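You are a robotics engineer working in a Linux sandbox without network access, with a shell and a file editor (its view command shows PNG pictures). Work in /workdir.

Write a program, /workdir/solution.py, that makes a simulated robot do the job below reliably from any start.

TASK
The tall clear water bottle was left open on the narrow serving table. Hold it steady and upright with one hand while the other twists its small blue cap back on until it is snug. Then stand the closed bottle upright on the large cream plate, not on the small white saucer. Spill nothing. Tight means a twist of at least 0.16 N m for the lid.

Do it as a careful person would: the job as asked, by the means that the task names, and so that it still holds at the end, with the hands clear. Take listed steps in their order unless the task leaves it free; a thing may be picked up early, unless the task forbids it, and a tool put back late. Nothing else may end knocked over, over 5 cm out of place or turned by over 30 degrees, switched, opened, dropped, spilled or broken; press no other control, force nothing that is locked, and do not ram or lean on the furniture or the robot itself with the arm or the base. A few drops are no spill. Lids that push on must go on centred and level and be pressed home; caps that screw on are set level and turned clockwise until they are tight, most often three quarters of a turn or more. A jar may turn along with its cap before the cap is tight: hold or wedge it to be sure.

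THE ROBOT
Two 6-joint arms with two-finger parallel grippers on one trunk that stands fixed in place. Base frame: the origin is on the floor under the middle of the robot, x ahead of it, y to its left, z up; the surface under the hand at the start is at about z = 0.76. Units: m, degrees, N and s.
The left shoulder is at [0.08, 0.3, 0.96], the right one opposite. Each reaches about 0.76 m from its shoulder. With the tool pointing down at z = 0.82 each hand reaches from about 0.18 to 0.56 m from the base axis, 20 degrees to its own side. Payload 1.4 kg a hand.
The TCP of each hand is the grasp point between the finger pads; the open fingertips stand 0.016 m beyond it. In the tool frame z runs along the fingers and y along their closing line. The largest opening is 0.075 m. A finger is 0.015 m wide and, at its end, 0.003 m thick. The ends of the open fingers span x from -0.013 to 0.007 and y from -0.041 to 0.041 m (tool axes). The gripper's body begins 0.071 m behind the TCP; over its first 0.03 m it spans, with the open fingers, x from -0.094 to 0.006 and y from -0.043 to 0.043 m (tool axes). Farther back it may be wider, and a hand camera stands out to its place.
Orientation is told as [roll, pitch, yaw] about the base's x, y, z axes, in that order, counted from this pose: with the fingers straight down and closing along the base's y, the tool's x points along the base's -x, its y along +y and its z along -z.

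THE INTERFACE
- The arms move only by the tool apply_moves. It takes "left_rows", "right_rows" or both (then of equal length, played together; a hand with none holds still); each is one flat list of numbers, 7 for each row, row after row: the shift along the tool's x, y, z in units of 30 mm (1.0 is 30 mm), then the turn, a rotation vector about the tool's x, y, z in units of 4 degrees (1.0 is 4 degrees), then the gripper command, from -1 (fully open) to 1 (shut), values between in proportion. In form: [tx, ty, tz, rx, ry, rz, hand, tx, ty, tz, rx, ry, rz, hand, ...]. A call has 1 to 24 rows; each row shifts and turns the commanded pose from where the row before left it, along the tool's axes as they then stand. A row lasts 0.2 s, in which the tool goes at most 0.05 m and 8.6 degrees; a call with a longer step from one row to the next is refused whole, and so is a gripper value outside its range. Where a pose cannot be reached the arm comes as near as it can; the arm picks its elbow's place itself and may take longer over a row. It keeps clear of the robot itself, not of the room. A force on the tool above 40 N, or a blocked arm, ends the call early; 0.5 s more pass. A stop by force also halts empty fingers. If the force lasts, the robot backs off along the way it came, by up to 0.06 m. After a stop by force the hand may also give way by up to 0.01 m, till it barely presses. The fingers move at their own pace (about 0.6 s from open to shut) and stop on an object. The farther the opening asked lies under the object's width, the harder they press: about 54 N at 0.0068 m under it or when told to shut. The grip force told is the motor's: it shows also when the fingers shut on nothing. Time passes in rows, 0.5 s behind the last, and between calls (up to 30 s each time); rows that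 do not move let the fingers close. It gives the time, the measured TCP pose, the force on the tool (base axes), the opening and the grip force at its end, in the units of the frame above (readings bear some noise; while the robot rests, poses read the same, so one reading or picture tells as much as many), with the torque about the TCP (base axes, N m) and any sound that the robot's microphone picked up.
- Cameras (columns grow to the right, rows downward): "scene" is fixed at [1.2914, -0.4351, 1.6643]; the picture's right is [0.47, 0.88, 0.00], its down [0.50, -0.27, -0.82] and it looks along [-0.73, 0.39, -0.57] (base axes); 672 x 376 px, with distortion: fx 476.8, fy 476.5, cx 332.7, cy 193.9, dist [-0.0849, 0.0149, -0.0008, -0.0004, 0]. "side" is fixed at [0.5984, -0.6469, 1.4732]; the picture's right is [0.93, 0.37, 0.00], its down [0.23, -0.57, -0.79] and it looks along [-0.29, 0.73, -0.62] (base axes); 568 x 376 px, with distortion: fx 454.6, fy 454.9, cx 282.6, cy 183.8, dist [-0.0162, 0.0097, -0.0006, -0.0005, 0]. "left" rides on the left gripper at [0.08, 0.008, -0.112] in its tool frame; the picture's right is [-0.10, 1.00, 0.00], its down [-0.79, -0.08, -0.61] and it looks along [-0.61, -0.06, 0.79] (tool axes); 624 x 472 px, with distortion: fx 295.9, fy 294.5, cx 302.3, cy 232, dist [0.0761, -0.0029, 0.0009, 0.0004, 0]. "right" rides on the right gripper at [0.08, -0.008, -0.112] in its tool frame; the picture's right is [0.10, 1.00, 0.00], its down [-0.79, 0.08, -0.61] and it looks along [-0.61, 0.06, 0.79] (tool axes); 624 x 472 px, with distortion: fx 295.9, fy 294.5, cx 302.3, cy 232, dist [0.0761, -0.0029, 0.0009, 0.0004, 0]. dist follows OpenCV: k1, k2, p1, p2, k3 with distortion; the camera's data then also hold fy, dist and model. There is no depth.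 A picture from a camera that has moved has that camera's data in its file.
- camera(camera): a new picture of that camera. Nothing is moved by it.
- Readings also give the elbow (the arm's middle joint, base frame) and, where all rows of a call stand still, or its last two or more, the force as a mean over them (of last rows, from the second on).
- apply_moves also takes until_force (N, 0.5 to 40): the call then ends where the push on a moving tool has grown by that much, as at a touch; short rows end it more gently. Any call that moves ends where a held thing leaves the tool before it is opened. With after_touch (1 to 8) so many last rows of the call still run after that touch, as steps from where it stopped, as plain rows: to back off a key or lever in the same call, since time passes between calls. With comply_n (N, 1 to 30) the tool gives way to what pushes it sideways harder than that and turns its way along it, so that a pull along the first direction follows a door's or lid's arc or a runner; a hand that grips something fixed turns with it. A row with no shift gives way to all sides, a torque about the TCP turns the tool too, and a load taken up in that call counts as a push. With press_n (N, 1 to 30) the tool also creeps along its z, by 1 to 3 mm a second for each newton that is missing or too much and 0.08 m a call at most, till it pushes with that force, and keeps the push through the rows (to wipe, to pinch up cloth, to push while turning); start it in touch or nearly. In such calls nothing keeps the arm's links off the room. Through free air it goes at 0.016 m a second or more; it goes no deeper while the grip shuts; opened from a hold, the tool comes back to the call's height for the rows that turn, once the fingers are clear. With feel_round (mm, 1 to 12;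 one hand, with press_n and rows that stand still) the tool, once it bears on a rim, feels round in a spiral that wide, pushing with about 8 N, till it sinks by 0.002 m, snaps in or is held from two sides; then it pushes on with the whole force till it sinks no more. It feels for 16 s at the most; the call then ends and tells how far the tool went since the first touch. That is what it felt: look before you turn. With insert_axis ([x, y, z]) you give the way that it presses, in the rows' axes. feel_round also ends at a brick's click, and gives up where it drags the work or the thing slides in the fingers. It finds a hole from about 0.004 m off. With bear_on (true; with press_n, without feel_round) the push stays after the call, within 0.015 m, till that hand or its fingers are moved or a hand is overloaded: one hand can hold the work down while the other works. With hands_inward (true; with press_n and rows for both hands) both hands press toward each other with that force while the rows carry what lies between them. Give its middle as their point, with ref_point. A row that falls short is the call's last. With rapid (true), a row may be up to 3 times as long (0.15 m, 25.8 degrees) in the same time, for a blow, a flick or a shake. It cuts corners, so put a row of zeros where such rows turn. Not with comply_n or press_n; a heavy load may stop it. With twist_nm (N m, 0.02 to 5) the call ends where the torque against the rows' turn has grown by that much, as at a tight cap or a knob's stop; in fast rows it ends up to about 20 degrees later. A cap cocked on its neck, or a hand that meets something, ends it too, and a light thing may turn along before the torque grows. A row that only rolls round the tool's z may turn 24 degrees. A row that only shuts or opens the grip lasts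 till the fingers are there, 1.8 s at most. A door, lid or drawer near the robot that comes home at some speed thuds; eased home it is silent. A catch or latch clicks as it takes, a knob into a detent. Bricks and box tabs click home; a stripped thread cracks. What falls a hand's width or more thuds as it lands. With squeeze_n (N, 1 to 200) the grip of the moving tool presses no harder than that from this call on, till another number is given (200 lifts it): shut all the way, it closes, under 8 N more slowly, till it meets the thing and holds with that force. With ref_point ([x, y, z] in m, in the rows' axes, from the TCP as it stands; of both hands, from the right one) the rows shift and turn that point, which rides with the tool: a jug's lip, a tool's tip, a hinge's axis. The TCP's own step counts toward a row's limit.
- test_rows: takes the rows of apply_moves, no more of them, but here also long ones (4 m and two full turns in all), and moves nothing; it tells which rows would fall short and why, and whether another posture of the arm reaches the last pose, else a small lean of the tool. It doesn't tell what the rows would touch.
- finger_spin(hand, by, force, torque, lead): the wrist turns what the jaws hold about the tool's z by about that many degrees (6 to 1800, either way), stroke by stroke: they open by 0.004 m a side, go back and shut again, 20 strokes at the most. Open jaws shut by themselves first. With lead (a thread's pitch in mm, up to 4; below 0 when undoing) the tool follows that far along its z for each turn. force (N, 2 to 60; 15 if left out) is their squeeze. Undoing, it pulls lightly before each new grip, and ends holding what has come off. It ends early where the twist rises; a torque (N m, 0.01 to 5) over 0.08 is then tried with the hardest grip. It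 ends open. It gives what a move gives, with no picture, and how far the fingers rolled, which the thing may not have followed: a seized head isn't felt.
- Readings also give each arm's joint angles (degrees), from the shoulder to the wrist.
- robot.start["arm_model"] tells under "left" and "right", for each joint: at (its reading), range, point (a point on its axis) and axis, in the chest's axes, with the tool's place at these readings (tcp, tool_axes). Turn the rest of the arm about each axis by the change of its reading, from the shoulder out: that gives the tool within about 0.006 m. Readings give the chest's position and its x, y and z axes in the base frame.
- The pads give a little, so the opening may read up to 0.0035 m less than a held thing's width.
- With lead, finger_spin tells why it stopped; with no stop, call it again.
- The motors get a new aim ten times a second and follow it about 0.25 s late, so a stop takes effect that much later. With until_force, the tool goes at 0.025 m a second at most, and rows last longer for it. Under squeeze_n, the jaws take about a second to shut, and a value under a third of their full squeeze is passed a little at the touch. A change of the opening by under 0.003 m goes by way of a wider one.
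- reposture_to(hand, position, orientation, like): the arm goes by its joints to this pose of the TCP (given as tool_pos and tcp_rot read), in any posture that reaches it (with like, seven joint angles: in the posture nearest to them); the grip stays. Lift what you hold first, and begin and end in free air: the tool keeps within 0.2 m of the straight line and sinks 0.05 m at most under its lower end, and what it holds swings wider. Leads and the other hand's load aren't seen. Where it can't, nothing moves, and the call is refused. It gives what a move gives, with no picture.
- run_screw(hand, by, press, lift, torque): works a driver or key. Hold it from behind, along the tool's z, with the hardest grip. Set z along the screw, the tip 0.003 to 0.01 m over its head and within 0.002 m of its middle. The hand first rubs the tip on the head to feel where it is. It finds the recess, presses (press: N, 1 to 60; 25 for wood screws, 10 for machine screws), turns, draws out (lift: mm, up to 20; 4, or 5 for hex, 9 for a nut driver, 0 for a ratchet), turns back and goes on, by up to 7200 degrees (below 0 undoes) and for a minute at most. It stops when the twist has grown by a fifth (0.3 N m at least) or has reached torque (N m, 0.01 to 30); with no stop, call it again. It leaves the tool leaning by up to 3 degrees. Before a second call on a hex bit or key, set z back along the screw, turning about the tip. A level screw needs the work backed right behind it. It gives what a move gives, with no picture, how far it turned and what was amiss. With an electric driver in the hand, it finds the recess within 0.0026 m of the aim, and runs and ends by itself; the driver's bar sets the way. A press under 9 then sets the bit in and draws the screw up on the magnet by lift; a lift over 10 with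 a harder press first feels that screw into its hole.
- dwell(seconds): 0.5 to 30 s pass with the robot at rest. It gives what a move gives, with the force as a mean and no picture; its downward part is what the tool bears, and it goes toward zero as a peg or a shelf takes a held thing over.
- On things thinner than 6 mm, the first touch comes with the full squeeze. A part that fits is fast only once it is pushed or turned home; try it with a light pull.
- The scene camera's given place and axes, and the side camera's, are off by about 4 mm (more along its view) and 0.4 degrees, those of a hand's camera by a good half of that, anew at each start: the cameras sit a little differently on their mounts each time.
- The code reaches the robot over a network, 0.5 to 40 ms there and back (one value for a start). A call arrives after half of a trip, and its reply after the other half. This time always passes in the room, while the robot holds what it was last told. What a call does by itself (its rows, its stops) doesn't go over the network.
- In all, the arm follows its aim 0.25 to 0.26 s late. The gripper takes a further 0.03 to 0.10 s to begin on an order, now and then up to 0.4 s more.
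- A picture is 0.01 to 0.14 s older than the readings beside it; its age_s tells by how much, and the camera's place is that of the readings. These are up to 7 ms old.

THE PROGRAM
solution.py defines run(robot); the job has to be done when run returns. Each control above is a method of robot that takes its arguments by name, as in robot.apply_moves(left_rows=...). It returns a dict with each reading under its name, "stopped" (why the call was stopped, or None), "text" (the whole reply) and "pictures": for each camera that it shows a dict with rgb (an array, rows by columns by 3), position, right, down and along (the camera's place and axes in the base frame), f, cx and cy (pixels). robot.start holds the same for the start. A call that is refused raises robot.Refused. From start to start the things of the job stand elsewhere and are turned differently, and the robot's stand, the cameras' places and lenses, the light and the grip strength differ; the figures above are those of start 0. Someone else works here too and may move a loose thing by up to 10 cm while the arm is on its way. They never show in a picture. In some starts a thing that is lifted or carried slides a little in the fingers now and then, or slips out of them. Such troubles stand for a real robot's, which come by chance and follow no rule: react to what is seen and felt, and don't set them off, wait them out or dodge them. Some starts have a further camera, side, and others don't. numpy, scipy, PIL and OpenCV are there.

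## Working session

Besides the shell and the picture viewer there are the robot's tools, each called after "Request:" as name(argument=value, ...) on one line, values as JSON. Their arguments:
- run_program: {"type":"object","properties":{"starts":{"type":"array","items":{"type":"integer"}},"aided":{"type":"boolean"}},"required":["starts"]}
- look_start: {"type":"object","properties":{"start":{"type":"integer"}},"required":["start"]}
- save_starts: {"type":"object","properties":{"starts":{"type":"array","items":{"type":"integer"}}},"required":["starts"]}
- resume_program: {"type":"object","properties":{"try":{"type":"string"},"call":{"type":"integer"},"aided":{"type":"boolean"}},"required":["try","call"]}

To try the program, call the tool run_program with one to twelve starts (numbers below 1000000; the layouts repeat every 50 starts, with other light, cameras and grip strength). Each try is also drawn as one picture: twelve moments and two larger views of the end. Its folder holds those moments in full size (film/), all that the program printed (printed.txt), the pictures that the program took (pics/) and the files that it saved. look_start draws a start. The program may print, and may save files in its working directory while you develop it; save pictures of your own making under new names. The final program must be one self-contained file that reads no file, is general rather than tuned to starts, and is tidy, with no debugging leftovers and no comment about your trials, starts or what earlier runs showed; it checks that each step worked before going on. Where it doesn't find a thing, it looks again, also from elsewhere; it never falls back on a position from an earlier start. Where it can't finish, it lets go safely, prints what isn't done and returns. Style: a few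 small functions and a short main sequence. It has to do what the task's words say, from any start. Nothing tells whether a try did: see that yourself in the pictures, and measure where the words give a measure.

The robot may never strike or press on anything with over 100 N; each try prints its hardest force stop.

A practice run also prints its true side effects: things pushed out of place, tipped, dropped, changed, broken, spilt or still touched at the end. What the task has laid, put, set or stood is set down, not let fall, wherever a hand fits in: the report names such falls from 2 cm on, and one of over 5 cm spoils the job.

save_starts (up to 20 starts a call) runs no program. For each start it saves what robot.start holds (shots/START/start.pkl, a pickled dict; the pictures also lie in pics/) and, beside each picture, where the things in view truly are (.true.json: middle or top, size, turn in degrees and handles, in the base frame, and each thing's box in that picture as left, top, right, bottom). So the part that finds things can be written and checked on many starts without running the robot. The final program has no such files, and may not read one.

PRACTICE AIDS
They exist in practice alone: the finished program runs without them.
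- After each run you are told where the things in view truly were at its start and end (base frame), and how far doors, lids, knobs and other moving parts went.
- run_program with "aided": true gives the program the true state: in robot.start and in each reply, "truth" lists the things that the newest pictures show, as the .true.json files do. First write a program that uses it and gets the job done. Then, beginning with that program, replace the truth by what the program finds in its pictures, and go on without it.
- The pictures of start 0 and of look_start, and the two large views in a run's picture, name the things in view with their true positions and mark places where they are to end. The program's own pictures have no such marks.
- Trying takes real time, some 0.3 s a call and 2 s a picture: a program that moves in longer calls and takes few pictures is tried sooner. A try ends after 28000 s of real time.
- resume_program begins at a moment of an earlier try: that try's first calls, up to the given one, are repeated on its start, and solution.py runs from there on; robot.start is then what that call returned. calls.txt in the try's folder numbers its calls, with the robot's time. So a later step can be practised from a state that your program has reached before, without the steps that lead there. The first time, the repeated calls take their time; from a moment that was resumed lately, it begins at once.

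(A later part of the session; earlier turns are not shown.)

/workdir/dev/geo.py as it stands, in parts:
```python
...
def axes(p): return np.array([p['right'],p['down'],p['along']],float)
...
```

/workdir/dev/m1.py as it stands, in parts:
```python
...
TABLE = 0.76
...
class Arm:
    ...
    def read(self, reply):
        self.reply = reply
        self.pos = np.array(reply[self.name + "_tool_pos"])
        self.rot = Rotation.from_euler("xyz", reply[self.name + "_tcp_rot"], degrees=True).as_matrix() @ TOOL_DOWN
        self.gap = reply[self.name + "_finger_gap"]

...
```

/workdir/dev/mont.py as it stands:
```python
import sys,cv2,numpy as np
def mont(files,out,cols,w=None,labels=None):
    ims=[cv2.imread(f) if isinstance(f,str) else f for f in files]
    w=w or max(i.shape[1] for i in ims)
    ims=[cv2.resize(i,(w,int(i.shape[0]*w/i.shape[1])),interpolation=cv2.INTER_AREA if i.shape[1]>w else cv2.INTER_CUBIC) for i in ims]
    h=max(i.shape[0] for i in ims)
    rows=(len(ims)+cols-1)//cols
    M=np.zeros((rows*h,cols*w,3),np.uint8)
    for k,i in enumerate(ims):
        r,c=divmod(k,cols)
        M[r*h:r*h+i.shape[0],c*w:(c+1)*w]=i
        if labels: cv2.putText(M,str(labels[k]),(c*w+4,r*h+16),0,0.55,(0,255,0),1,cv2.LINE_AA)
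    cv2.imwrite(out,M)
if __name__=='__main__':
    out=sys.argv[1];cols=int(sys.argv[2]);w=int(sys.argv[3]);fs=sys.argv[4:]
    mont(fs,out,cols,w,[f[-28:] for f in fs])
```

View /workdir/dev/o.png

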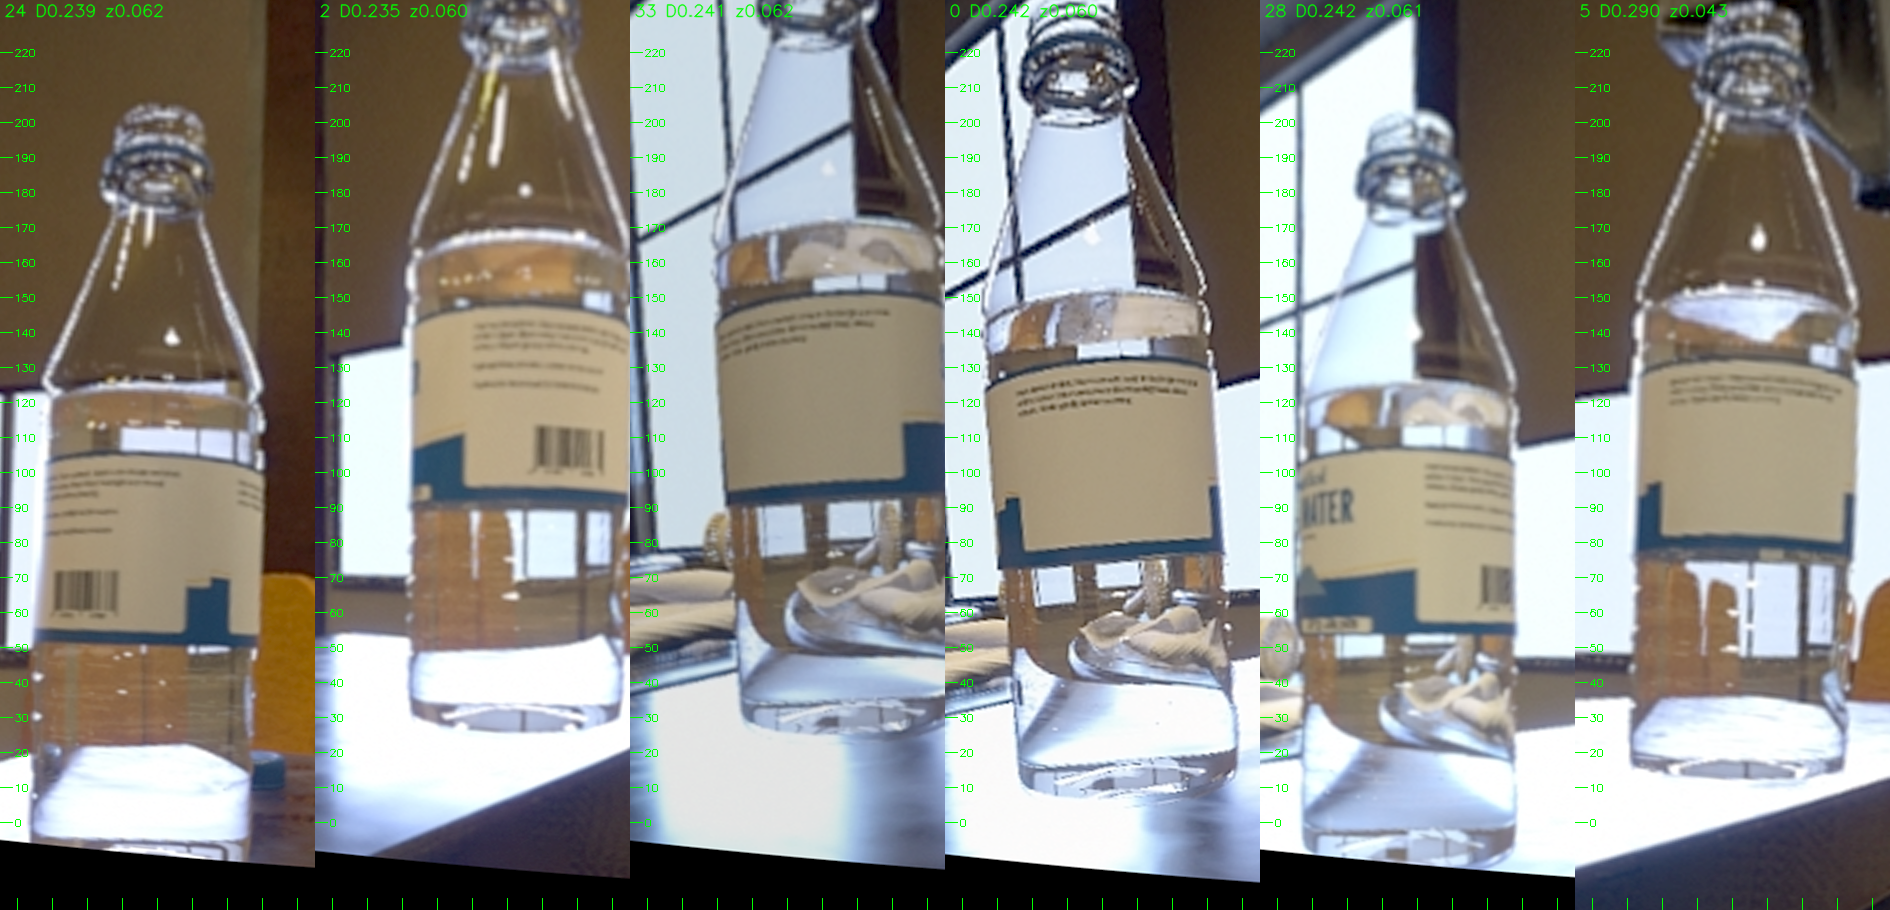

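```bash
cd /workdir; cat > dev/v1.py <<'E'
import numpy as np, cv2
from scipy.spatial.transform import Rotation
from scipy import ndimage
UP = np.array([0.0, 0.0, 1.0]); TABLE=.76
def unit(v):
    return v / (np.linalg.norm(v, axis=-1, keepdims=True) + 1e-12)

class View:
    def __init__(self, picture):
        self.picture = picture
        self.origin = np.array(picture["position"], float)
        self.axes = np.array([picture[k] for k in ("right", "down", "along")], float)
        colour = np.log(picture["rgb"].astype(np.float32) + 15)
        self.layers = {"light": colour.mean(2), "blue": colour[..., 2] - colour[..., 0]}
        self.fields = {}

    def project(self, points):
        p = self.picture
        x, y, depth = np.moveaxis((points - self.origin) @ self.axes.T, -1, 0)
        ray = (x + 1j * y) / np.maximum(depth, 1e-3)
        square = np.minimum(abs(ray) ** 2, 2)
        ray *= 1 + square * (p["dist"][0] + square * p["dist"][1])
        return p["f"] * ray.real + p["cx"] + 1j * (p["fy"] * ray.imag + p["cy"])

    def edges(self, layer, power, blur):
        if (layer, power, blur) not in self.fields:
            image = cv2.GaussianBlur(self.layers[layer], (0, 0), 0.8)
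            slope = (cv2.Sobel(image, -1, 1, 0) + 1j * cv2.Sobel(image, -1, 0, 1)) / 8
            field = (slope / np.hypot(abs(slope), KNEE)) ** power
            self.fields[layer, power, blur] = cv2.GaussianBlur(np.dstack([field.real, field.imag]), (0, 0), blur)
        return self.fields[layer, power, blur]

    def sample(self, image, pixels):
        return cv2.remap(image, pixels.real.astype(np.float32), pixels.imag.astype(np.float32), cv2.INTER_LINEAR)

    def match(self, curves, layer, power, blur):
        pixels = self.project(curves)
        step = np.diff(pixels)
        field = self.sample(self.edges(layer, power, blur), pixels[:, 1:] - step / 2)
        normal = (-1j * step / (abs(step) + 1e-9)) ** power
        return (field[..., 0] * normal.real + field[..., 1] * normal.imag).mean(1)

    def lathe(self, poses, radius, height, angle):
        foot = poses[:, None, :3]
        axis = unit(np.c_[poses[:, 3:5], np.ones(len(poses))])[:, None]
        side = unit(np.cross(axis, self.origin - foot))
        radius, height, angle = (np.asarray(v, float)[..., None] for v in (radius, height, angle))
        return foot + height * axis + radius * (np.cos(angle) * np.cross(side, axis) + np.sin(angle) * side)

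    def flank(self, poses, low, high, count):
        radius, height = np.linspace(low, high, count).T
        away = self.origin - poses[:, None, :3]
        taper = (high[0] - low[0]) / (high[1] - low[1])
        angle = np.arccos(np.clip((radius + taper * (away[..., 2] - height)) / np.hypot(away[..., 0], away[..., 1]), -0.9, 0.9))
        return self.lathe(poses, radius, height, angle), self.lathe(poses, radius, height, -angle)[:, ::-1]
KNEE=.04
FRONT = np.radians(np.linspace(-65, 65, 9))
def bottle_parts(view, poses):
    P={}
    P['bodyR'],P['bodyL']=view.flank(poses,(.031,.008),(.031,.06),6)
    P['labR'],P['labL']=view.flank(poses,(.0315,.06),(.0315,.13),8)
    P['coneR'],P['coneL']=view.flank(poses,(.030,.138),(.013,.182),6)
    P['lo']=view.lathe(poses,.0315,.060,FRONT)
    P['hi']=view.lathe(poses,.0315,.113,FRONT)
    return P
def bottle_score(view, poses, blur, detail=False):
    P=bottle_parts(view,poses)
    s={k:view.match(c,'light',2,blur) for k,c in P.items()}
    s['blo']=view.match(view.lathe(poses,.0315,.0645,FRONT),'blue',1,blur)
    s['bhi']=-view.match(view.lathe(poses,.0315,.1115,FRONT),'blue',1,blur)
    if detail: return s
    return sum(s.values())/len(s)
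def search(score, guess, spread, rounds, count=3000, seed=0):
    rng = np.random.default_rng(seed)
    poses = guess + rng.uniform(-1, 1, (count*4, len(guess))) @ spread
    for i,blur in enumerate(rounds):
        values = score(poses, blur)
        best = poses[np.argsort(-values)[:max(count//50>>i,5)]]
        poses = np.r_[best, best[rng.integers(len(best), size=count)] + rng.normal(0, 0.15*.62**i, (count, len(guess))) @ spread]
    return best[0], values.max()
def spread_for(view,guess,lat,depth,vert,tilt):
    u=unit((guess[:3]-view.origin)*[1,1,0]);s=np.cross(UP,u)
    return np.array([[*(lat*s),0,0],[*(depth*u),0,0],[0,0,vert,0,0],[0,0,0,*(tilt*s[:2])],[0,0,0,*(tilt*u[:2])]])
def draw(view,curves,box=None,S=2,gamma=.65):
    im=cv2.resize(view.picture['rgb'][:,:,::-1].copy(),None,fx=S,fy=S,interpolation=cv2.INTER_CUBIC)
    im=(255*(im/255)**gamma).astype(np.uint8)
    for c,col in curves:
        for z in view.project(c).ravel():
            if abs(z)<5000: cv2.circle(im,(int(((z.real+.5)*S-.5)*16),int(((z.imag+.5)*S-.5)*16)),24,col,-1,cv2.LINE_AA,4)
    if box: im=im[box[1]*S:box[3]*S,box[0]*S:box[2]*S]
    return im
E
cat > dev/t1.py <<'E'
import sys,pickle,glob,time; sys.path.insert(0,'dev')
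from v1 import *
from mont import mont
ims=[];lab=[]
for run in sorted(glob.glob('runs/00[58]*')):
    for t,c,r in pickle.load(open(f'{run}/log.pkl','rb')):
        if t in('b11','b6','b16','b10','b3'):
            v=View(r['pictures'][c]);b=np.array([x for x in r['truth'] if x['name']=='water bottle'][0]['centre']);b[2]=.76
            g=np.r_[b,0,0];t0=time.time()
            sp=spread_for(v,g,.03,.03,.04,.1)
            p,s=search(lambda P,bl:bottle_score(v,P,bl),g+[0,0,.01,0,0],sp,(3,3,2,2,1,1,1,1))
            d=bottle_score(v,p[None],1,True)
            e=np.linalg.solve(spread_for(v,g,.001,.001,.001,1/57.3).T,p-g)
            print(run[5:],t,round(time.time()-t0,1),round(s,2),np.round(e,1),' '.join(f'{k}{x[0]:.2f}' for k,x in d.items()))
            ims.append(draw(v,[(c,(0,255,0)) for c in bottle_parts(v,p[None]).values()],(200,0,410,380)));lab.append(f'{run[14:]} {t} {s:.2f}')
mont(ims,'dev/o.png',9,210,lab)
E
python dev/t1.py
```

```text
005_start5 b16 0.8 0.58 [-2.5  6.5 18.2 -0.9  3.1] bodyR0.63 bodyL0.68 labR0.70 labL0.86 coneR0.85 coneL0.85 lo0.73 hi0.22 blo0.02 bhi0.25
005_start5 b10 0.7 0.55 [-1.6 18.4 14.5 -1.8 -6.7] bodyR0.47 bodyL0.63 labR0.68 labL0.84 coneR0.86 coneL0.64 lo0.53 hi0.69 blo0.92 bhi-0.73
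005_start5 b6 0.7 0.55 [-2.5  8.7 10.7 -1.5 -3.8] bodyR0.62 bodyL0.70 labR0.72 labL0.71 coneR0.89 coneL0.60 lo0.50 hi0.71 blo0.89 bhi-0.81
008_start0 b11 0.9 0.51 [-8.  -1.3 16.4  5.2  2.8] bodyR0.54 bodyL0.61 labR0.73 labL0.74 coneR0.61 coneL0.58 lo0.69 hi0.13 blo0.05 bhi0.45
008_start0 b6 0.7 0.61 [-7.   3.4 11.1  4.1 -5.4] bodyR0.69 bodyL0.65 labR0.78 labL0.75 coneR0.74 coneL0.61 lo0.52 hi0.59 blo0.78 bhi-0.05
008_start0 b3 0.7 0.5 [-8.8  2.1  9.3  4.1 -4.1] bodyR0.67 bodyL0.49 labR0.71 labL0.78 coneR0.82 coneL0.22 lo0.29 hi0.78 blo0.85 bhi-0.55
008_start2 b11 0.7 0.57 [-13.9   5.9  31.7   0.    0.7] bodyR0.46 bodyL0.50 labR0.70 labL0.83 coneR0.76 coneL0.83 lo0.69 hi0.25 blo0.09 bhi0.61
008_start2 b6 0.7 0.58 [-14.4  10.5  26.2  -0.2  -6.2] bodyR0.68 bodyL0.57 labR0.61 labL0.81 coneR0.85 coneL0.58 lo0.45 hi0.36 blo0.67 bhi0.24
008_start2 b3 0.7 0.45 [-13.8  16.5  26.9  -3.   -8.9] bodyR0.59 bodyL0.59 labR0.11 labL0.84 coneR0.44 coneL0.38 lo0.63 hi0.07 blo0.60 bhi0.25
008_start24 b11 0.7 0.58 [ 5.6 -6.4 -7.4 -2.6  6.4] bodyR0.75 bodyL0.50 labR0.87 labL0.90 coneR0.89 coneL0.79 lo0.57 hi0.18 blo0.02 bhi0.33
008_start24 b6 0.7 0.59 [  5.7   0.8 -10.   -1.6  -0.7] bodyR0.88 bodyL0.60 labR0.72 labL0.83 coneR0.87 coneL0.75 lo-0.18 hi0.23 blo0.66 bhi0.49
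008_start24 b3 0.7 0.59 [ 5.9  4.4 -7.7 -1.4 -0.9] bodyR0.86 bodyL0.50 labR0.70 labL0.77 coneR0.87 coneL0.74 lo0.31 hi0.45 blo0.43 bhi0.31
008_start28 b11 0.7 0.47 [ 1.4  4.5 -4.6  1.2  4.4] bodyR0.58 bodyL0.60 labR0.74 labL0.44 coneR0.81 coneL0.31 lo0.44 hi0.20 blo0.28 bhi0.27
008_start28 b6 0.7 0.54 [ 3.7  8.4 -3.8  0.7  2.5] bodyR0.73 bodyL0.69 labR0.58 labL0.69 coneR0.85 coneL0.65 lo0.65 hi0.14 blo0.09 bhi0.27
008_start28 b3 0.7 0.51 [ 5.1  7.3 -3.2  0.5  3.4] bodyR0.75 bodyL0.57 labR0.56 labL0.72 coneR0.81 coneL0.48 lo0.70 hi0.30 blo-0.01 bhi0.24
008_start33 b11 0.7 0.53 [-18.3   4.8  34.8   3.6  -2.4] bodyR0.62 bodyL0.68 labR0.69 labL0.69 coneR0.77 coneL0.57 lo0.58 hi0.28 blo-0.04 bhi0.45
008_start33 b6 0.7 0.52 [-17.    3.2  24.2   2.9  -4.6] bodyR0.39 bodyL0.74 labR0.65 labL0.57 coneR0.85 coneL0.41 lo0.52 hi0.76 blo0.78 bhi-0.44
008_start33 b3 0.7 0.46 [-14.8   5.3  23.4   2.7  -5.8] bodyR0.59 bodyL0.81 labR0.39 labL0.62 coneR0.72 coneL0.07 lo0.37 hi0.57 blo0.77 bhi-0.35
```

View /workdir/dev/o.png

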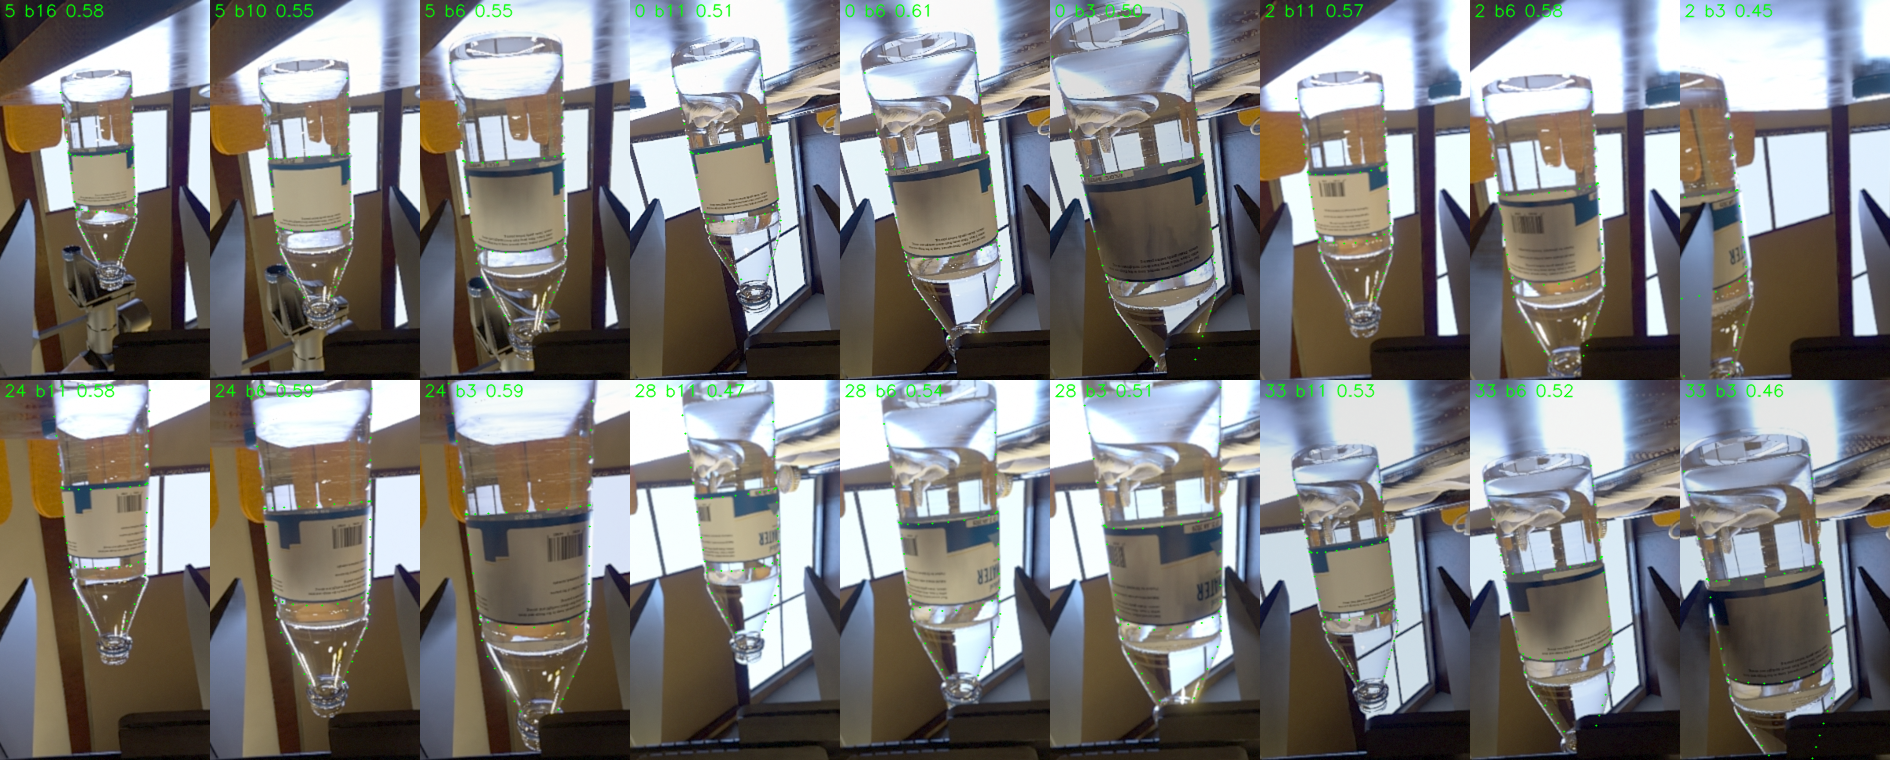

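```bash
cd /workdir; cat > dev/t2.py <<'E'
import sys,pickle,glob,time; sys.path.insert(0,'dev')
from v1 import *
from mont import mont
from scipy.optimize import minimize
D=[]
for run in sorted(glob.glob('runs/00[58]*')):
    for t,c,r in pickle.load(open(f'{run}/log.pkl','rb')):
        if t in('b11','b6','b16','b10'):
            v=View(r['pictures'][c]);b=np.array([x for x in r['truth'] if x['name']=='water bottle'][0]['centre']);b[2]=.76
            g=np.r_[b,0,0]
            p,s=search(lambda P,bl:bottle_score(v,P,bl),g+[0,0,.01,0,0],spread_for(v,g,.03,.03,.04,.1),(3,3,2,2,1,1,1,1))
            D.append([v,g,p,run[14:]+t])
S=dict(rb=.031,rl=.0315,r1=.030,r2=.013,lo=.060,band=.0645,line=.1115,hi=.113,foot=.001,ring=.196)
def parts(view,poses,S):
    s={}
    for k,(a,b,n) in dict(body=((S['rb'],.01),(S['rb'],.058),6),lab=((S['rl'],.062),(S['rl'],.13),8),cone=((S['r1'],.14),(S['r2'],.18),6)).items():
        s[k]=sum(view.match(c,'light',2,1) for c in view.flank(poses,a,b,n))
    s['lo']=view.match(view.lathe(poses,S['rl'],S['lo'],FRONT),'light',2,1)
    s['hi']=view.match(view.lathe(poses,S['rl'],S['hi'],FRONT),'light',2,1)
    s['band']=view.match(view.lathe(poses,S['rl'],S['band'],FRONT),'blue',1,1)
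    s['line']=-view.match(view.lathe(poses,S['rl'],S['line'],FRONT),'blue',1,1)
    s['foot']=view.match(view.lathe(poses,.027,S['foot'],FRONT),'light',2,1)
    return s
for it in range(5):
    for k,w in dict(rb=.002,r1=.002,r2=.002,lo=.004,band=.004,line=.005,hi=.005,foot=.006).items():
        xs=S[k]+np.linspace(-w,w,21)
        ys=[np.mean([sum(parts(v,p[None],{**S,k:x}).values())[0] for v,g,p,n in D]) for x in xs]
        S[k]=xs[np.argmax(ys)]
    for d in D:
        v,g,p,n=d
        d[2],s=search(lambda P,bl:sum(parts(v,P,S).values()),p,spread_for(v,g,.003,.01,.005,.05)*1,(1,1,1,1,1,1),count=1000)
    print({k:round(x*1000,1) for k,x in S.items()})
for v,g,p,n in D:
    print(n,np.round(np.linalg.solve(spread_for(v,g,.001,.001,.001,1/57.3).T,p-g),1),{k:round(float(x[0]),2) for k,x in parts(v,p[None],S).items()})
K=3.5
h,w=np.mgrid[.225:-.015:-.001/K,-.045:.045:.001/K]
A=[];B=[];E=[]
for v,g,p,n in D:
    rgb=v.picture['rgb'][:,:,::-1].astype(np.float32)
    X=v.lathe(p[None],w.ravel(),h.ravel(),np.pi/2)[0];px=v.project(X).reshape(h.shape)
    A.append(v.sample(rgb,px));e=v.edges('light',2,.3);E.append(v.sample(np.hypot(e[...,0],e[...,1]),px))
    rad=np.interp(h,[0,.135,.185,.19],[.0315,.0315,.013,.016])
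    X=v.lathe(p[None],rad.ravel(),h.ravel(),np.arcsin(np.clip(w/rad,-1,1)).ravel())[0];B.append(v.sample(rgb,v.project(X).reshape(h.shape)))
ims=[np.median(A,0),np.median(B,0),np.dstack([np.mean(E,0)*255]*3)]
out=[]
for im in ims:
    im=(255*(im.clip(0,255)/255)**.8).astype(np.uint8).copy()
    for k in range(0,220,10):
        y=int((225-k)*K);cv2.line(im,(0,y),(12,y),(0,255,0));cv2.putText(im,str(k),(14,y+4),0,.35,(0,255,0))
    for k in range(-40,41,10):
        x=int((45+k)*K);cv2.line(im,(x,im.shape[0]-12),(x,im.shape[0]),(0,255,0))
    out.append(im)
mont(out,'dev/o.png',3)
E
python dev/t2.py
```

```text
{'rb': np.float64(31.0), 'rl': 31.5, 'r1': np.float64(29.4), 'r2': np.float64(13.6), 'lo': np.float64(60.0), 'band': np.float64(64.5), 'line': np.float64(112.5), 'hi': np.float64(108.0), 'foot': np.float64(2.8), 'ring': 196.0}
{'rb': np.float64(31.0), 'rl': 31.5, 'r1': np.float64(29.2), 'r2': np.float64(13.8), 'lo': np.float64(60.0), 'band': np.float64(64.5), 'line': np.float64(113.0), 'hi': np.float64(107.5), 'foot': np.float64(2.8), 'ring': 196.0}
{'rb': np.float64(31.0), 'rl': 31.5, 'r1': np.float64(29.2), 'r2': np.float64(13.8), 'lo': np.float64(60.0), 'band': np.float64(64.5), 'line': np.float64(113.0), 'hi': np.float64(107.5), 'foot': np.float64(2.8), 'ring': 196.0}
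{'rb': np.float64(31.0), 'rl': 31.5, 'r1': np.float64(29.2), 'r2': np.float64(13.8), 'lo': np.float64(60.0), 'band': np.float64(64.5), 'line': np.float64(113.0), 'hi': np.float64(107.5), 'foot': np.float64(2.8), 'ring': 196.0}
{'rb': np.float64(31.0), 'rl': 31.5, 'r1': np.float64(29.2), 'r2': np.float64(13.8), 'lo': np.float64(60.0), 'band': np.float64(64.5), 'line': np.float64(113.0), 'hi': np.float64(107.5), 'foot': np.float64(2.8), 'ring': 196.0}
5b16 [-2.2 -0.6 16.  -1.1  4.7] {'body': 1.3, 'lab': 1.63, 'cone': 1.71, 'lo': 0.72, 'hi': 0.66, 'band': -0.11, 'line': 0.15, 'foot': 0.65}
5b10 [-2.   9.2 13.1 -1.2 -6. ] {'body': 1.19, 'lab': 1.7, 'cone': 1.5, 'lo': 0.47, 'hi': 0.33, 'band': 0.87, 'line': 0.03, 'foot': 0.43}
5b6 [-2.5  7.4 10.9 -1.2 -4.4] {'body': 1.32, 'lab': 1.68, 'cone': 1.22, 'lo': 0.43, 'hi': 0.36, 'band': 0.88, 'line': 0.12, 'foot': 0.6}
0b11 [-7.9 -0.7 16.4  5.   3.1] {'body': 1.18, 'lab': 1.36, 'cone': 1.1, 'lo': 0.7, 'hi': 0.7, 'band': 0.05, 'line': 0.35, 'foot': 0.54}
0b6 [-7.4  1.6 10.2  4.4 -4.5] {'body': 1.13, 'lab': 1.51, 'cone': 1.41, 'lo': 0.49, 'hi': 0.37, 'band': 0.87, 'line': 0.56, 'foot': 0.41}
2b11 [-13.4   9.4  32.4  -0.3   0.4] {'body': 0.8, 'lab': 1.46, 'cone': 1.57, 'lo': 0.66, 'hi': 0.74, 'band': 0.08, 'line': 0.52, 'foot': 0.54}
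2b6 [-14.6   9.2  25.5  -0.1  -5.7] {'body': 1.34, 'lab': 1.44, 'cone': 1.48, 'lo': 0.44, 'hi': 0.38, 'band': 0.7, 'line': 0.56, 'foot': 0.51}
24b11 [ 5.7 -7.  -7.9 -2.7  6.9] {'body': 1.44, 'lab': 1.78, 'cone': 1.68, 'lo': 0.51, 'hi': 0.52, 'band': -0.01, 'line': 0.44, 'foot': 0.0}
24b6 [  5.9  -1.7 -11.2  -1.7  -0.1] {'body': 1.36, 'lab': 1.57, 'cone': 1.67, 'lo': -0.27, 'hi': 0.4, 'band': 0.88, 'line': 0.7, 'foot': 0.0}
28b11 [ 1.4 12.  -4.   1.1  3. ] {'body': 1.13, 'lab': 1.0, 'cone': 1.17, 'lo': 0.42, 'hi': 0.59, 'band': 0.26, 'line': 0.36, 'foot': 0.6}
28b6 [ 3.3  7.2 -3.6  0.9  2.8] {'body': 1.34, 'lab': 1.35, 'cone': 1.54, 'lo': 0.56, 'hi': 0.71, 'band': 0.23, 'line': -0.1, 'foot': 0.21}
33b11 [-18.3   7.2  35.2   3.6  -3. ] {'body': 1.29, 'lab': 1.29, 'cone': 1.26, 'lo': 0.57, 'hi': 0.71, 'band': -0.06, 'line': 0.33, 'foot': 0.59}
33b6 [-17.9   3.5  25.9   3.6  -7.7] {'body': 1.14, 'lab': 1.63, 'cone': 1.16, 'lo': 0.4, 'hi': 0.46, 'band': 0.88, 'line': 0.29, 'foot': 0.34}
```

View /workdir/dev/o.png

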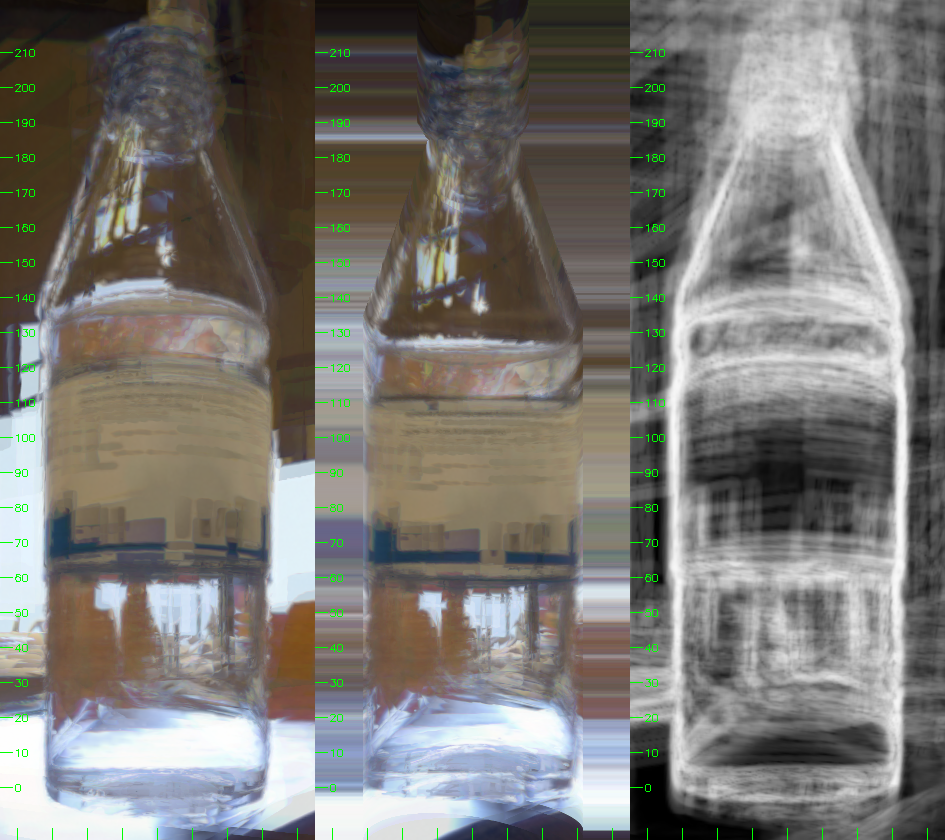

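```bash
cd /workdir; python - <<'E'
import re
s=open('dev/t2.py').read()
s=s.replace("""S=dict(rb=.031,rl=.0315,r1=.030,r2=.013,lo=.060,band=.0645,line=.1115,hi=.113,foot=.001,ring=.196)""","S=dict(rb=.031,rl=.0315,r1=.0295,r2=.0138,lo=.061,band=.064,line=.1075,hi=.1095,foot=.001,ring=.196)")
s=s.replace("""s['lo']=view.match(view.lathe(poses,S['rl'],S['lo'],FRONT),'light',2,1)""","""s['lo']=-view.match(view.lathe(poses,S['rl'],S['lo'],FRONT),'blue',1,.5)""")
s=s.replace("""s['hi']=view.match(view.lathe(poses,S['rl'],S['hi'],FRONT),'light',2,1)""","""s['hi']=view.match(view.lathe(poses,S['rl'],S['line'],FRONT),'light',1,.5)+0*S['hi']""")
s=s.replace("""s['band']=view.match(view.lathe(poses,S['rl'],S['band'],FRONT),'blue',1,1)""","""c=view.lathe(poses,S['rl'],S['band'],FRONT);s['band']=view.match(c,'blue',1,.5);s['band2']=-view.match(c,'light',1,.5)""")
s=s.replace("for it in range(5):\n","""for d in D:
    v,g,p,n=d
    d[2],s=search(lambda P,bl:sum(parts(v,P,S).values()),p,spread_for(v,g,.003,.015,.008,.1)*1,(1,1,1,1,1,1),count=2000)
for it in range(4):\n""").replace("hi=.005,","").replace("round(x*1000,1)","round(float(x)*1000,1)")
open('dev/t2.py','w').write(s)
E
python dev/t2.py
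```

```text
{'rb': 31.0, 'rl': 31.5, 'r1': 29.1, 'r2': 13.8, 'lo': 60.2, 'band': 64.0, 'line': 107.5, 'hi': 109.5, 'foot': 1.6, 'ring': 196.0}
{'rb': 31.0, 'rl': 31.5, 'r1': 28.9, 'r2': 13.8, 'lo': 60.2, 'band': 64.0, 'line': 107.5, 'hi': 109.5, 'foot': 1.6, 'ring': 196.0}
{'rb': 31.0, 'rl': 31.5, 'r1': 28.9, 'r2': 13.8, 'lo': 60.2, 'band': 64.0, 'line': 107.5, 'hi': 109.5, 'foot': 1.6, 'ring': 196.0}
{'rb': 31.0, 'rl': 31.5, 'r1': 28.9, 'r2': 13.8, 'lo': 60.2, 'band': 64.0, 'line': 107.5, 'hi': 109.5, 'foot': 1.6, 'ring': 196.0}
5b16 [-2.1  2.3 18.9 -1.1 -1.1] {'body': 1.27, 'lab': 1.52, 'cone': 1.64, 'lo': 0.77, 'hi': 0.54, 'band': 0.01, 'band2': 0.04, 'line': 0.37, 'foot': 0.71}
5b10 [-1.5  9.4 13.2 -1.9 -4.1] {'body': 1.3, 'lab': 1.74, 'cone': 1.49, 'lo': 0.35, 'hi': 0.54, 'band': 0.96, 'band2': 0.89, 'line': -0.2, 'foot': 0.53}
5b6 [-1.9  8.1 11.5 -2.  -3.3] {'body': 1.14, 'lab': 1.62, 'cone': 1.49, 'lo': 0.38, 'hi': 0.55, 'band': 0.94, 'band2': 0.93, 'line': -0.12, 'foot': 0.59}
0b11 [-7.2  1.8 18.   4.3 -1.9] {'body': 1.04, 'lab': 1.41, 'cone': 1.41, 'lo': 0.86, 'hi': 0.69, 'band': 0.02, 'band2': 0.05, 'line': 0.58, 'foot': 0.37}
0b6 [-7.   3.1 10.9  4.1 -4.3] {'body': 1.17, 'lab': 1.47, 'cone': 1.38, 'lo': 0.48, 'hi': 0.64, 'band': 0.95, 'band2': 0.92, 'line': -0.26, 'foot': 0.41}
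2b11 [-13.6  11.3  35.1   0.1  -5. ] {'body': 1.02, 'lab': 1.45, 'cone': 1.71, 'lo': 0.58, 'hi': 0.46, 'band': 0.11, 'band2': 0.3, 'line': 0.55, 'foot': 0.5}
2b6 [-15.4  11.   24.9  -0.2  -2.1] {'body': 1.25, 'lab': 1.37, 'cone': 1.16, 'lo': 0.52, 'hi': 0.44, 'band': 0.86, 'band2': 0.93, 'line': 0.01, 'foot': 0.63}
24b11 [  5.8  -2.2 -12.2  -2.4   1.3] {'body': 1.27, 'lab': 1.43, 'cone': 1.8, 'lo': -0.39, 'hi': 0.63, 'band': 0.98, 'band2': 0.88, 'line': -0.21, 'foot': 0.0}
24b6 [ 3.7  8.1 -2.6 -1.1 -0.4] {'body': 1.12, 'lab': 1.53, 'cone': 1.48, 'lo': 0.83, 'hi': 0.72, 'band': 0.06, 'band2': 0.05, 'line': 0.67, 'foot': 0.4}
28b11 [  2.1  -0.5 -10.8   0.8   2.3] {'body': 0.9, 'lab': 1.51, 'cone': 1.16, 'lo': 0.03, 'hi': 0.42, 'band': 0.72, 'band2': 0.77, 'line': -0.07, 'foot': 0.05}
28b6 [ 2.8 10.3 -0.6  1.5 -1.7] {'body': 1.37, 'lab': 0.97, 'cone': 1.1, 'lo': 0.59, 'hi': 0.79, 'band': 0.4, 'band2': 0.43, 'line': 0.2, 'foot': 0.31}
33b11 [-18.    3.9  35.9   3.6  -3.3] {'body': 1.3, 'lab': 1.3, 'cone': 1.34, 'lo': 0.78, 'hi': 0.6, 'band': 0.01, 'band2': 0.02, 'line': 0.41, 'foot': 0.58}
33b6 [-17.4   4.8  26.7   3.3  -7.7] {'body': 1.14, 'lab': 1.6, 'cone': 1.18, 'lo': 0.68, 'hi': 0.63, 'band': 0.94, 'band2': 0.97, 'line': -0.17, 'foot': 0.3}
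```

View /workdir/dev/o.png

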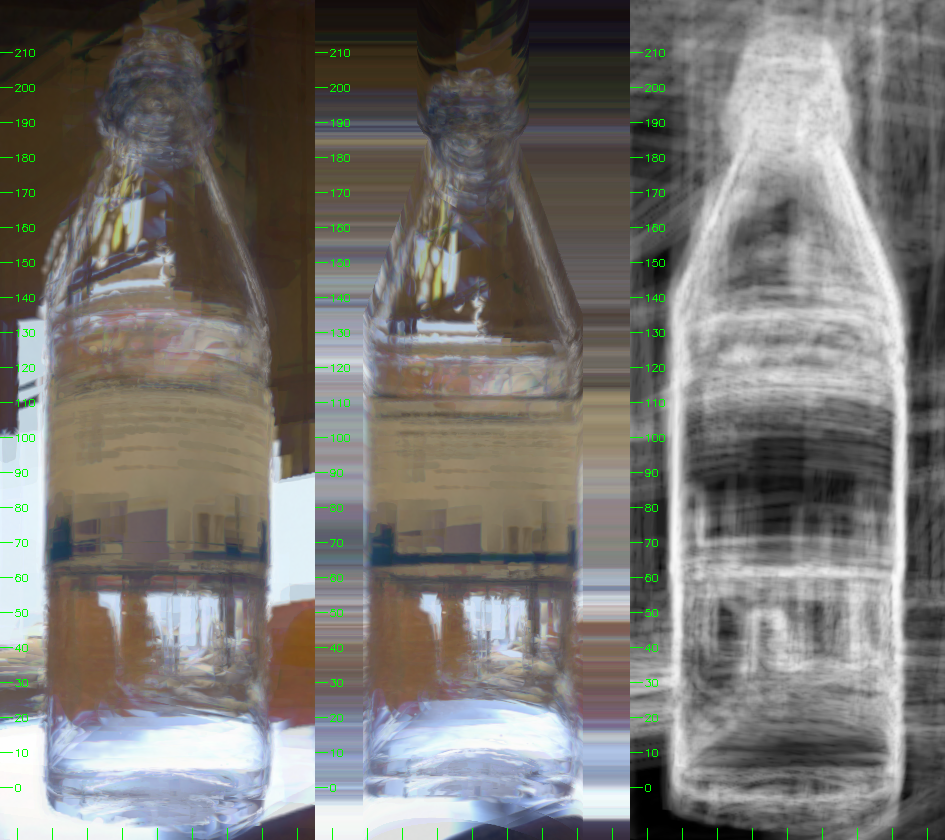

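```bash
cd /workdir; python - <<'E'
s=open('dev/t2.py').read()
s=s.replace("s['lo']=-view","s['lo']=view").replace("s['hi']=view","s['hi']=-view").replace("s['band']=view","s['band']=-view").replace("s['band2']=-view","s['band2']=view").replace("s['line']=-view","s['line']=view")
open('dev/t2.py','w').write(s)
E
python dev/t2.py
```

```text
{'rb': 30.4, 'rl': 31.5, 'r1': 29.3, 'r2': 14.0, 'lo': 61.0, 'band': 64.0, 'line': 107.5, 'hi': 109.5, 'foot': 1.0, 'ring': 196.0}
{'rb': 30.4, 'rl': 31.5, 'r1': 29.1, 'r2': 14.0, 'lo': 61.0, 'band': 64.0, 'line': 107.5, 'hi': 109.5, 'foot': 1.0, 'ring': 196.0}
{'rb': 30.4, 'rl': 31.5, 'r1': 28.9, 'r2': 14.0, 'lo': 61.0, 'band': 64.0, 'line': 107.5, 'hi': 109.5, 'foot': 1.0, 'ring': 196.0}
{'rb': 30.4, 'rl': 31.5, 'r1': 28.7, 'r2': 14.0, 'lo': 61.0, 'band': 64.0, 'line': 107.5, 'hi': 109.5, 'foot': 1.0, 'ring': 196.0}
5b16 [-1.1  1.6 14.6 -1.9 -0.5] {'body': 1.15, 'lab': 1.51, 'cone': 1.63, 'lo': 0.9, 'hi': 0.86, 'band': 0.78, 'band2': 0.84, 'line': 0.75, 'foot': 0.55}
5b10 [-1.7  1.2 13.5 -1.7 -0.5] {'body': 1.39, 'lab': 1.71, 'cone': 1.52, 'lo': 0.96, 'hi': 0.85, 'band': 0.8, 'band2': 0.86, 'line': 0.82, 'foot': 0.56}
5b6 [-2.1  1.8 12.5 -1.8 -0.6] {'body': 1.13, 'lab': 1.69, 'cone': 1.44, 'lo': 0.92, 'hi': 0.85, 'band': 0.82, 'band2': 0.87, 'line': 0.81, 'foot': 0.81}
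0b11 [-6.6  2.9 15.4  4.2 -4.2] {'body': 1.15, 'lab': 1.53, 'cone': 1.39, 'lo': 0.94, 'hi': 0.95, 'band': 0.88, 'band2': 0.86, 'line': 0.86, 'foot': 0.15}
0b6 [-6.6 -3.4 11.8  4.  -1.7] {'body': 1.41, 'lab': 1.53, 'cone': 1.44, 'lo': 0.95, 'hi': 0.97, 'band': 0.84, 'band2': 0.84, 'line': 0.85, 'foot': 0.56}
2b11 [-12.7   3.7  28.8  -0.8  -2.1] {'body': 1.04, 'lab': 1.53, 'cone': 1.67, 'lo': 0.77, 'hi': 0.87, 'band': 0.62, 'band2': 0.67, 'line': 0.8, 'foot': 0.67}
2b6 [-13.6   3.8  26.5  -1.1  -2.2] {'body': 1.35, 'lab': 1.57, 'cone': 1.4, 'lo': 0.8, 'hi': 0.81, 'band': 0.57, 'band2': 0.62, 'line': 0.5, 'foot': 0.66}
24b11 [ 5.6 -3.2 -9.6 -2.5  3.1] {'body': 1.16, 'lab': 1.73, 'cone': 1.74, 'lo': 0.97, 'hi': 0.83, 'band': 0.81, 'band2': 0.83, 'line': 0.84, 'foot': 0.0}
24b6 [ 5.4 -3.9 -8.7 -1.4  2.3] {'body': 1.45, 'lab': 1.62, 'cone': 1.66, 'lo': 0.94, 'hi': 0.83, 'band': 0.84, 'band2': 0.75, 'line': 0.69, 'foot': 0.0}
28b11 [ 2.2 -5.  -8.9  0.8  4.5] {'body': 0.73, 'lab': 1.5, 'cone': 1.15, 'lo': 0.71, 'hi': 0.75, 'band': 0.58, 'band2': 0.4, 'line': 0.81, 'foot': 0.06}
28b6 [ 4.   3.3 -5.4  0.1  1.6] {'body': 1.29, 'lab': 1.52, 'cone': 1.42, 'lo': 0.32, 'hi': 0.9, 'band': 0.29, 'band2': 0.46, 'line': 0.83, 'foot': 0.31}
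33b11 [-18.1  -1.3  30.7   3.6  -3.5] {'body': 0.93, 'lab': 1.45, 'cone': 1.34, 'lo': 0.92, 'hi': 0.88, 'band': 0.76, 'band2': 0.77, 'line': 0.84, 'foot': 0.54}
33b6 [-16.9  -1.3  27.4   3.   -4.7] {'body': 1.22, 'lab': 1.51, 'cone': 1.17, 'lo': 0.96, 'hi': 0.93, 'band': 0.72, 'band2': 0.77, 'line': 0.79, 'foot': 0.46}
```

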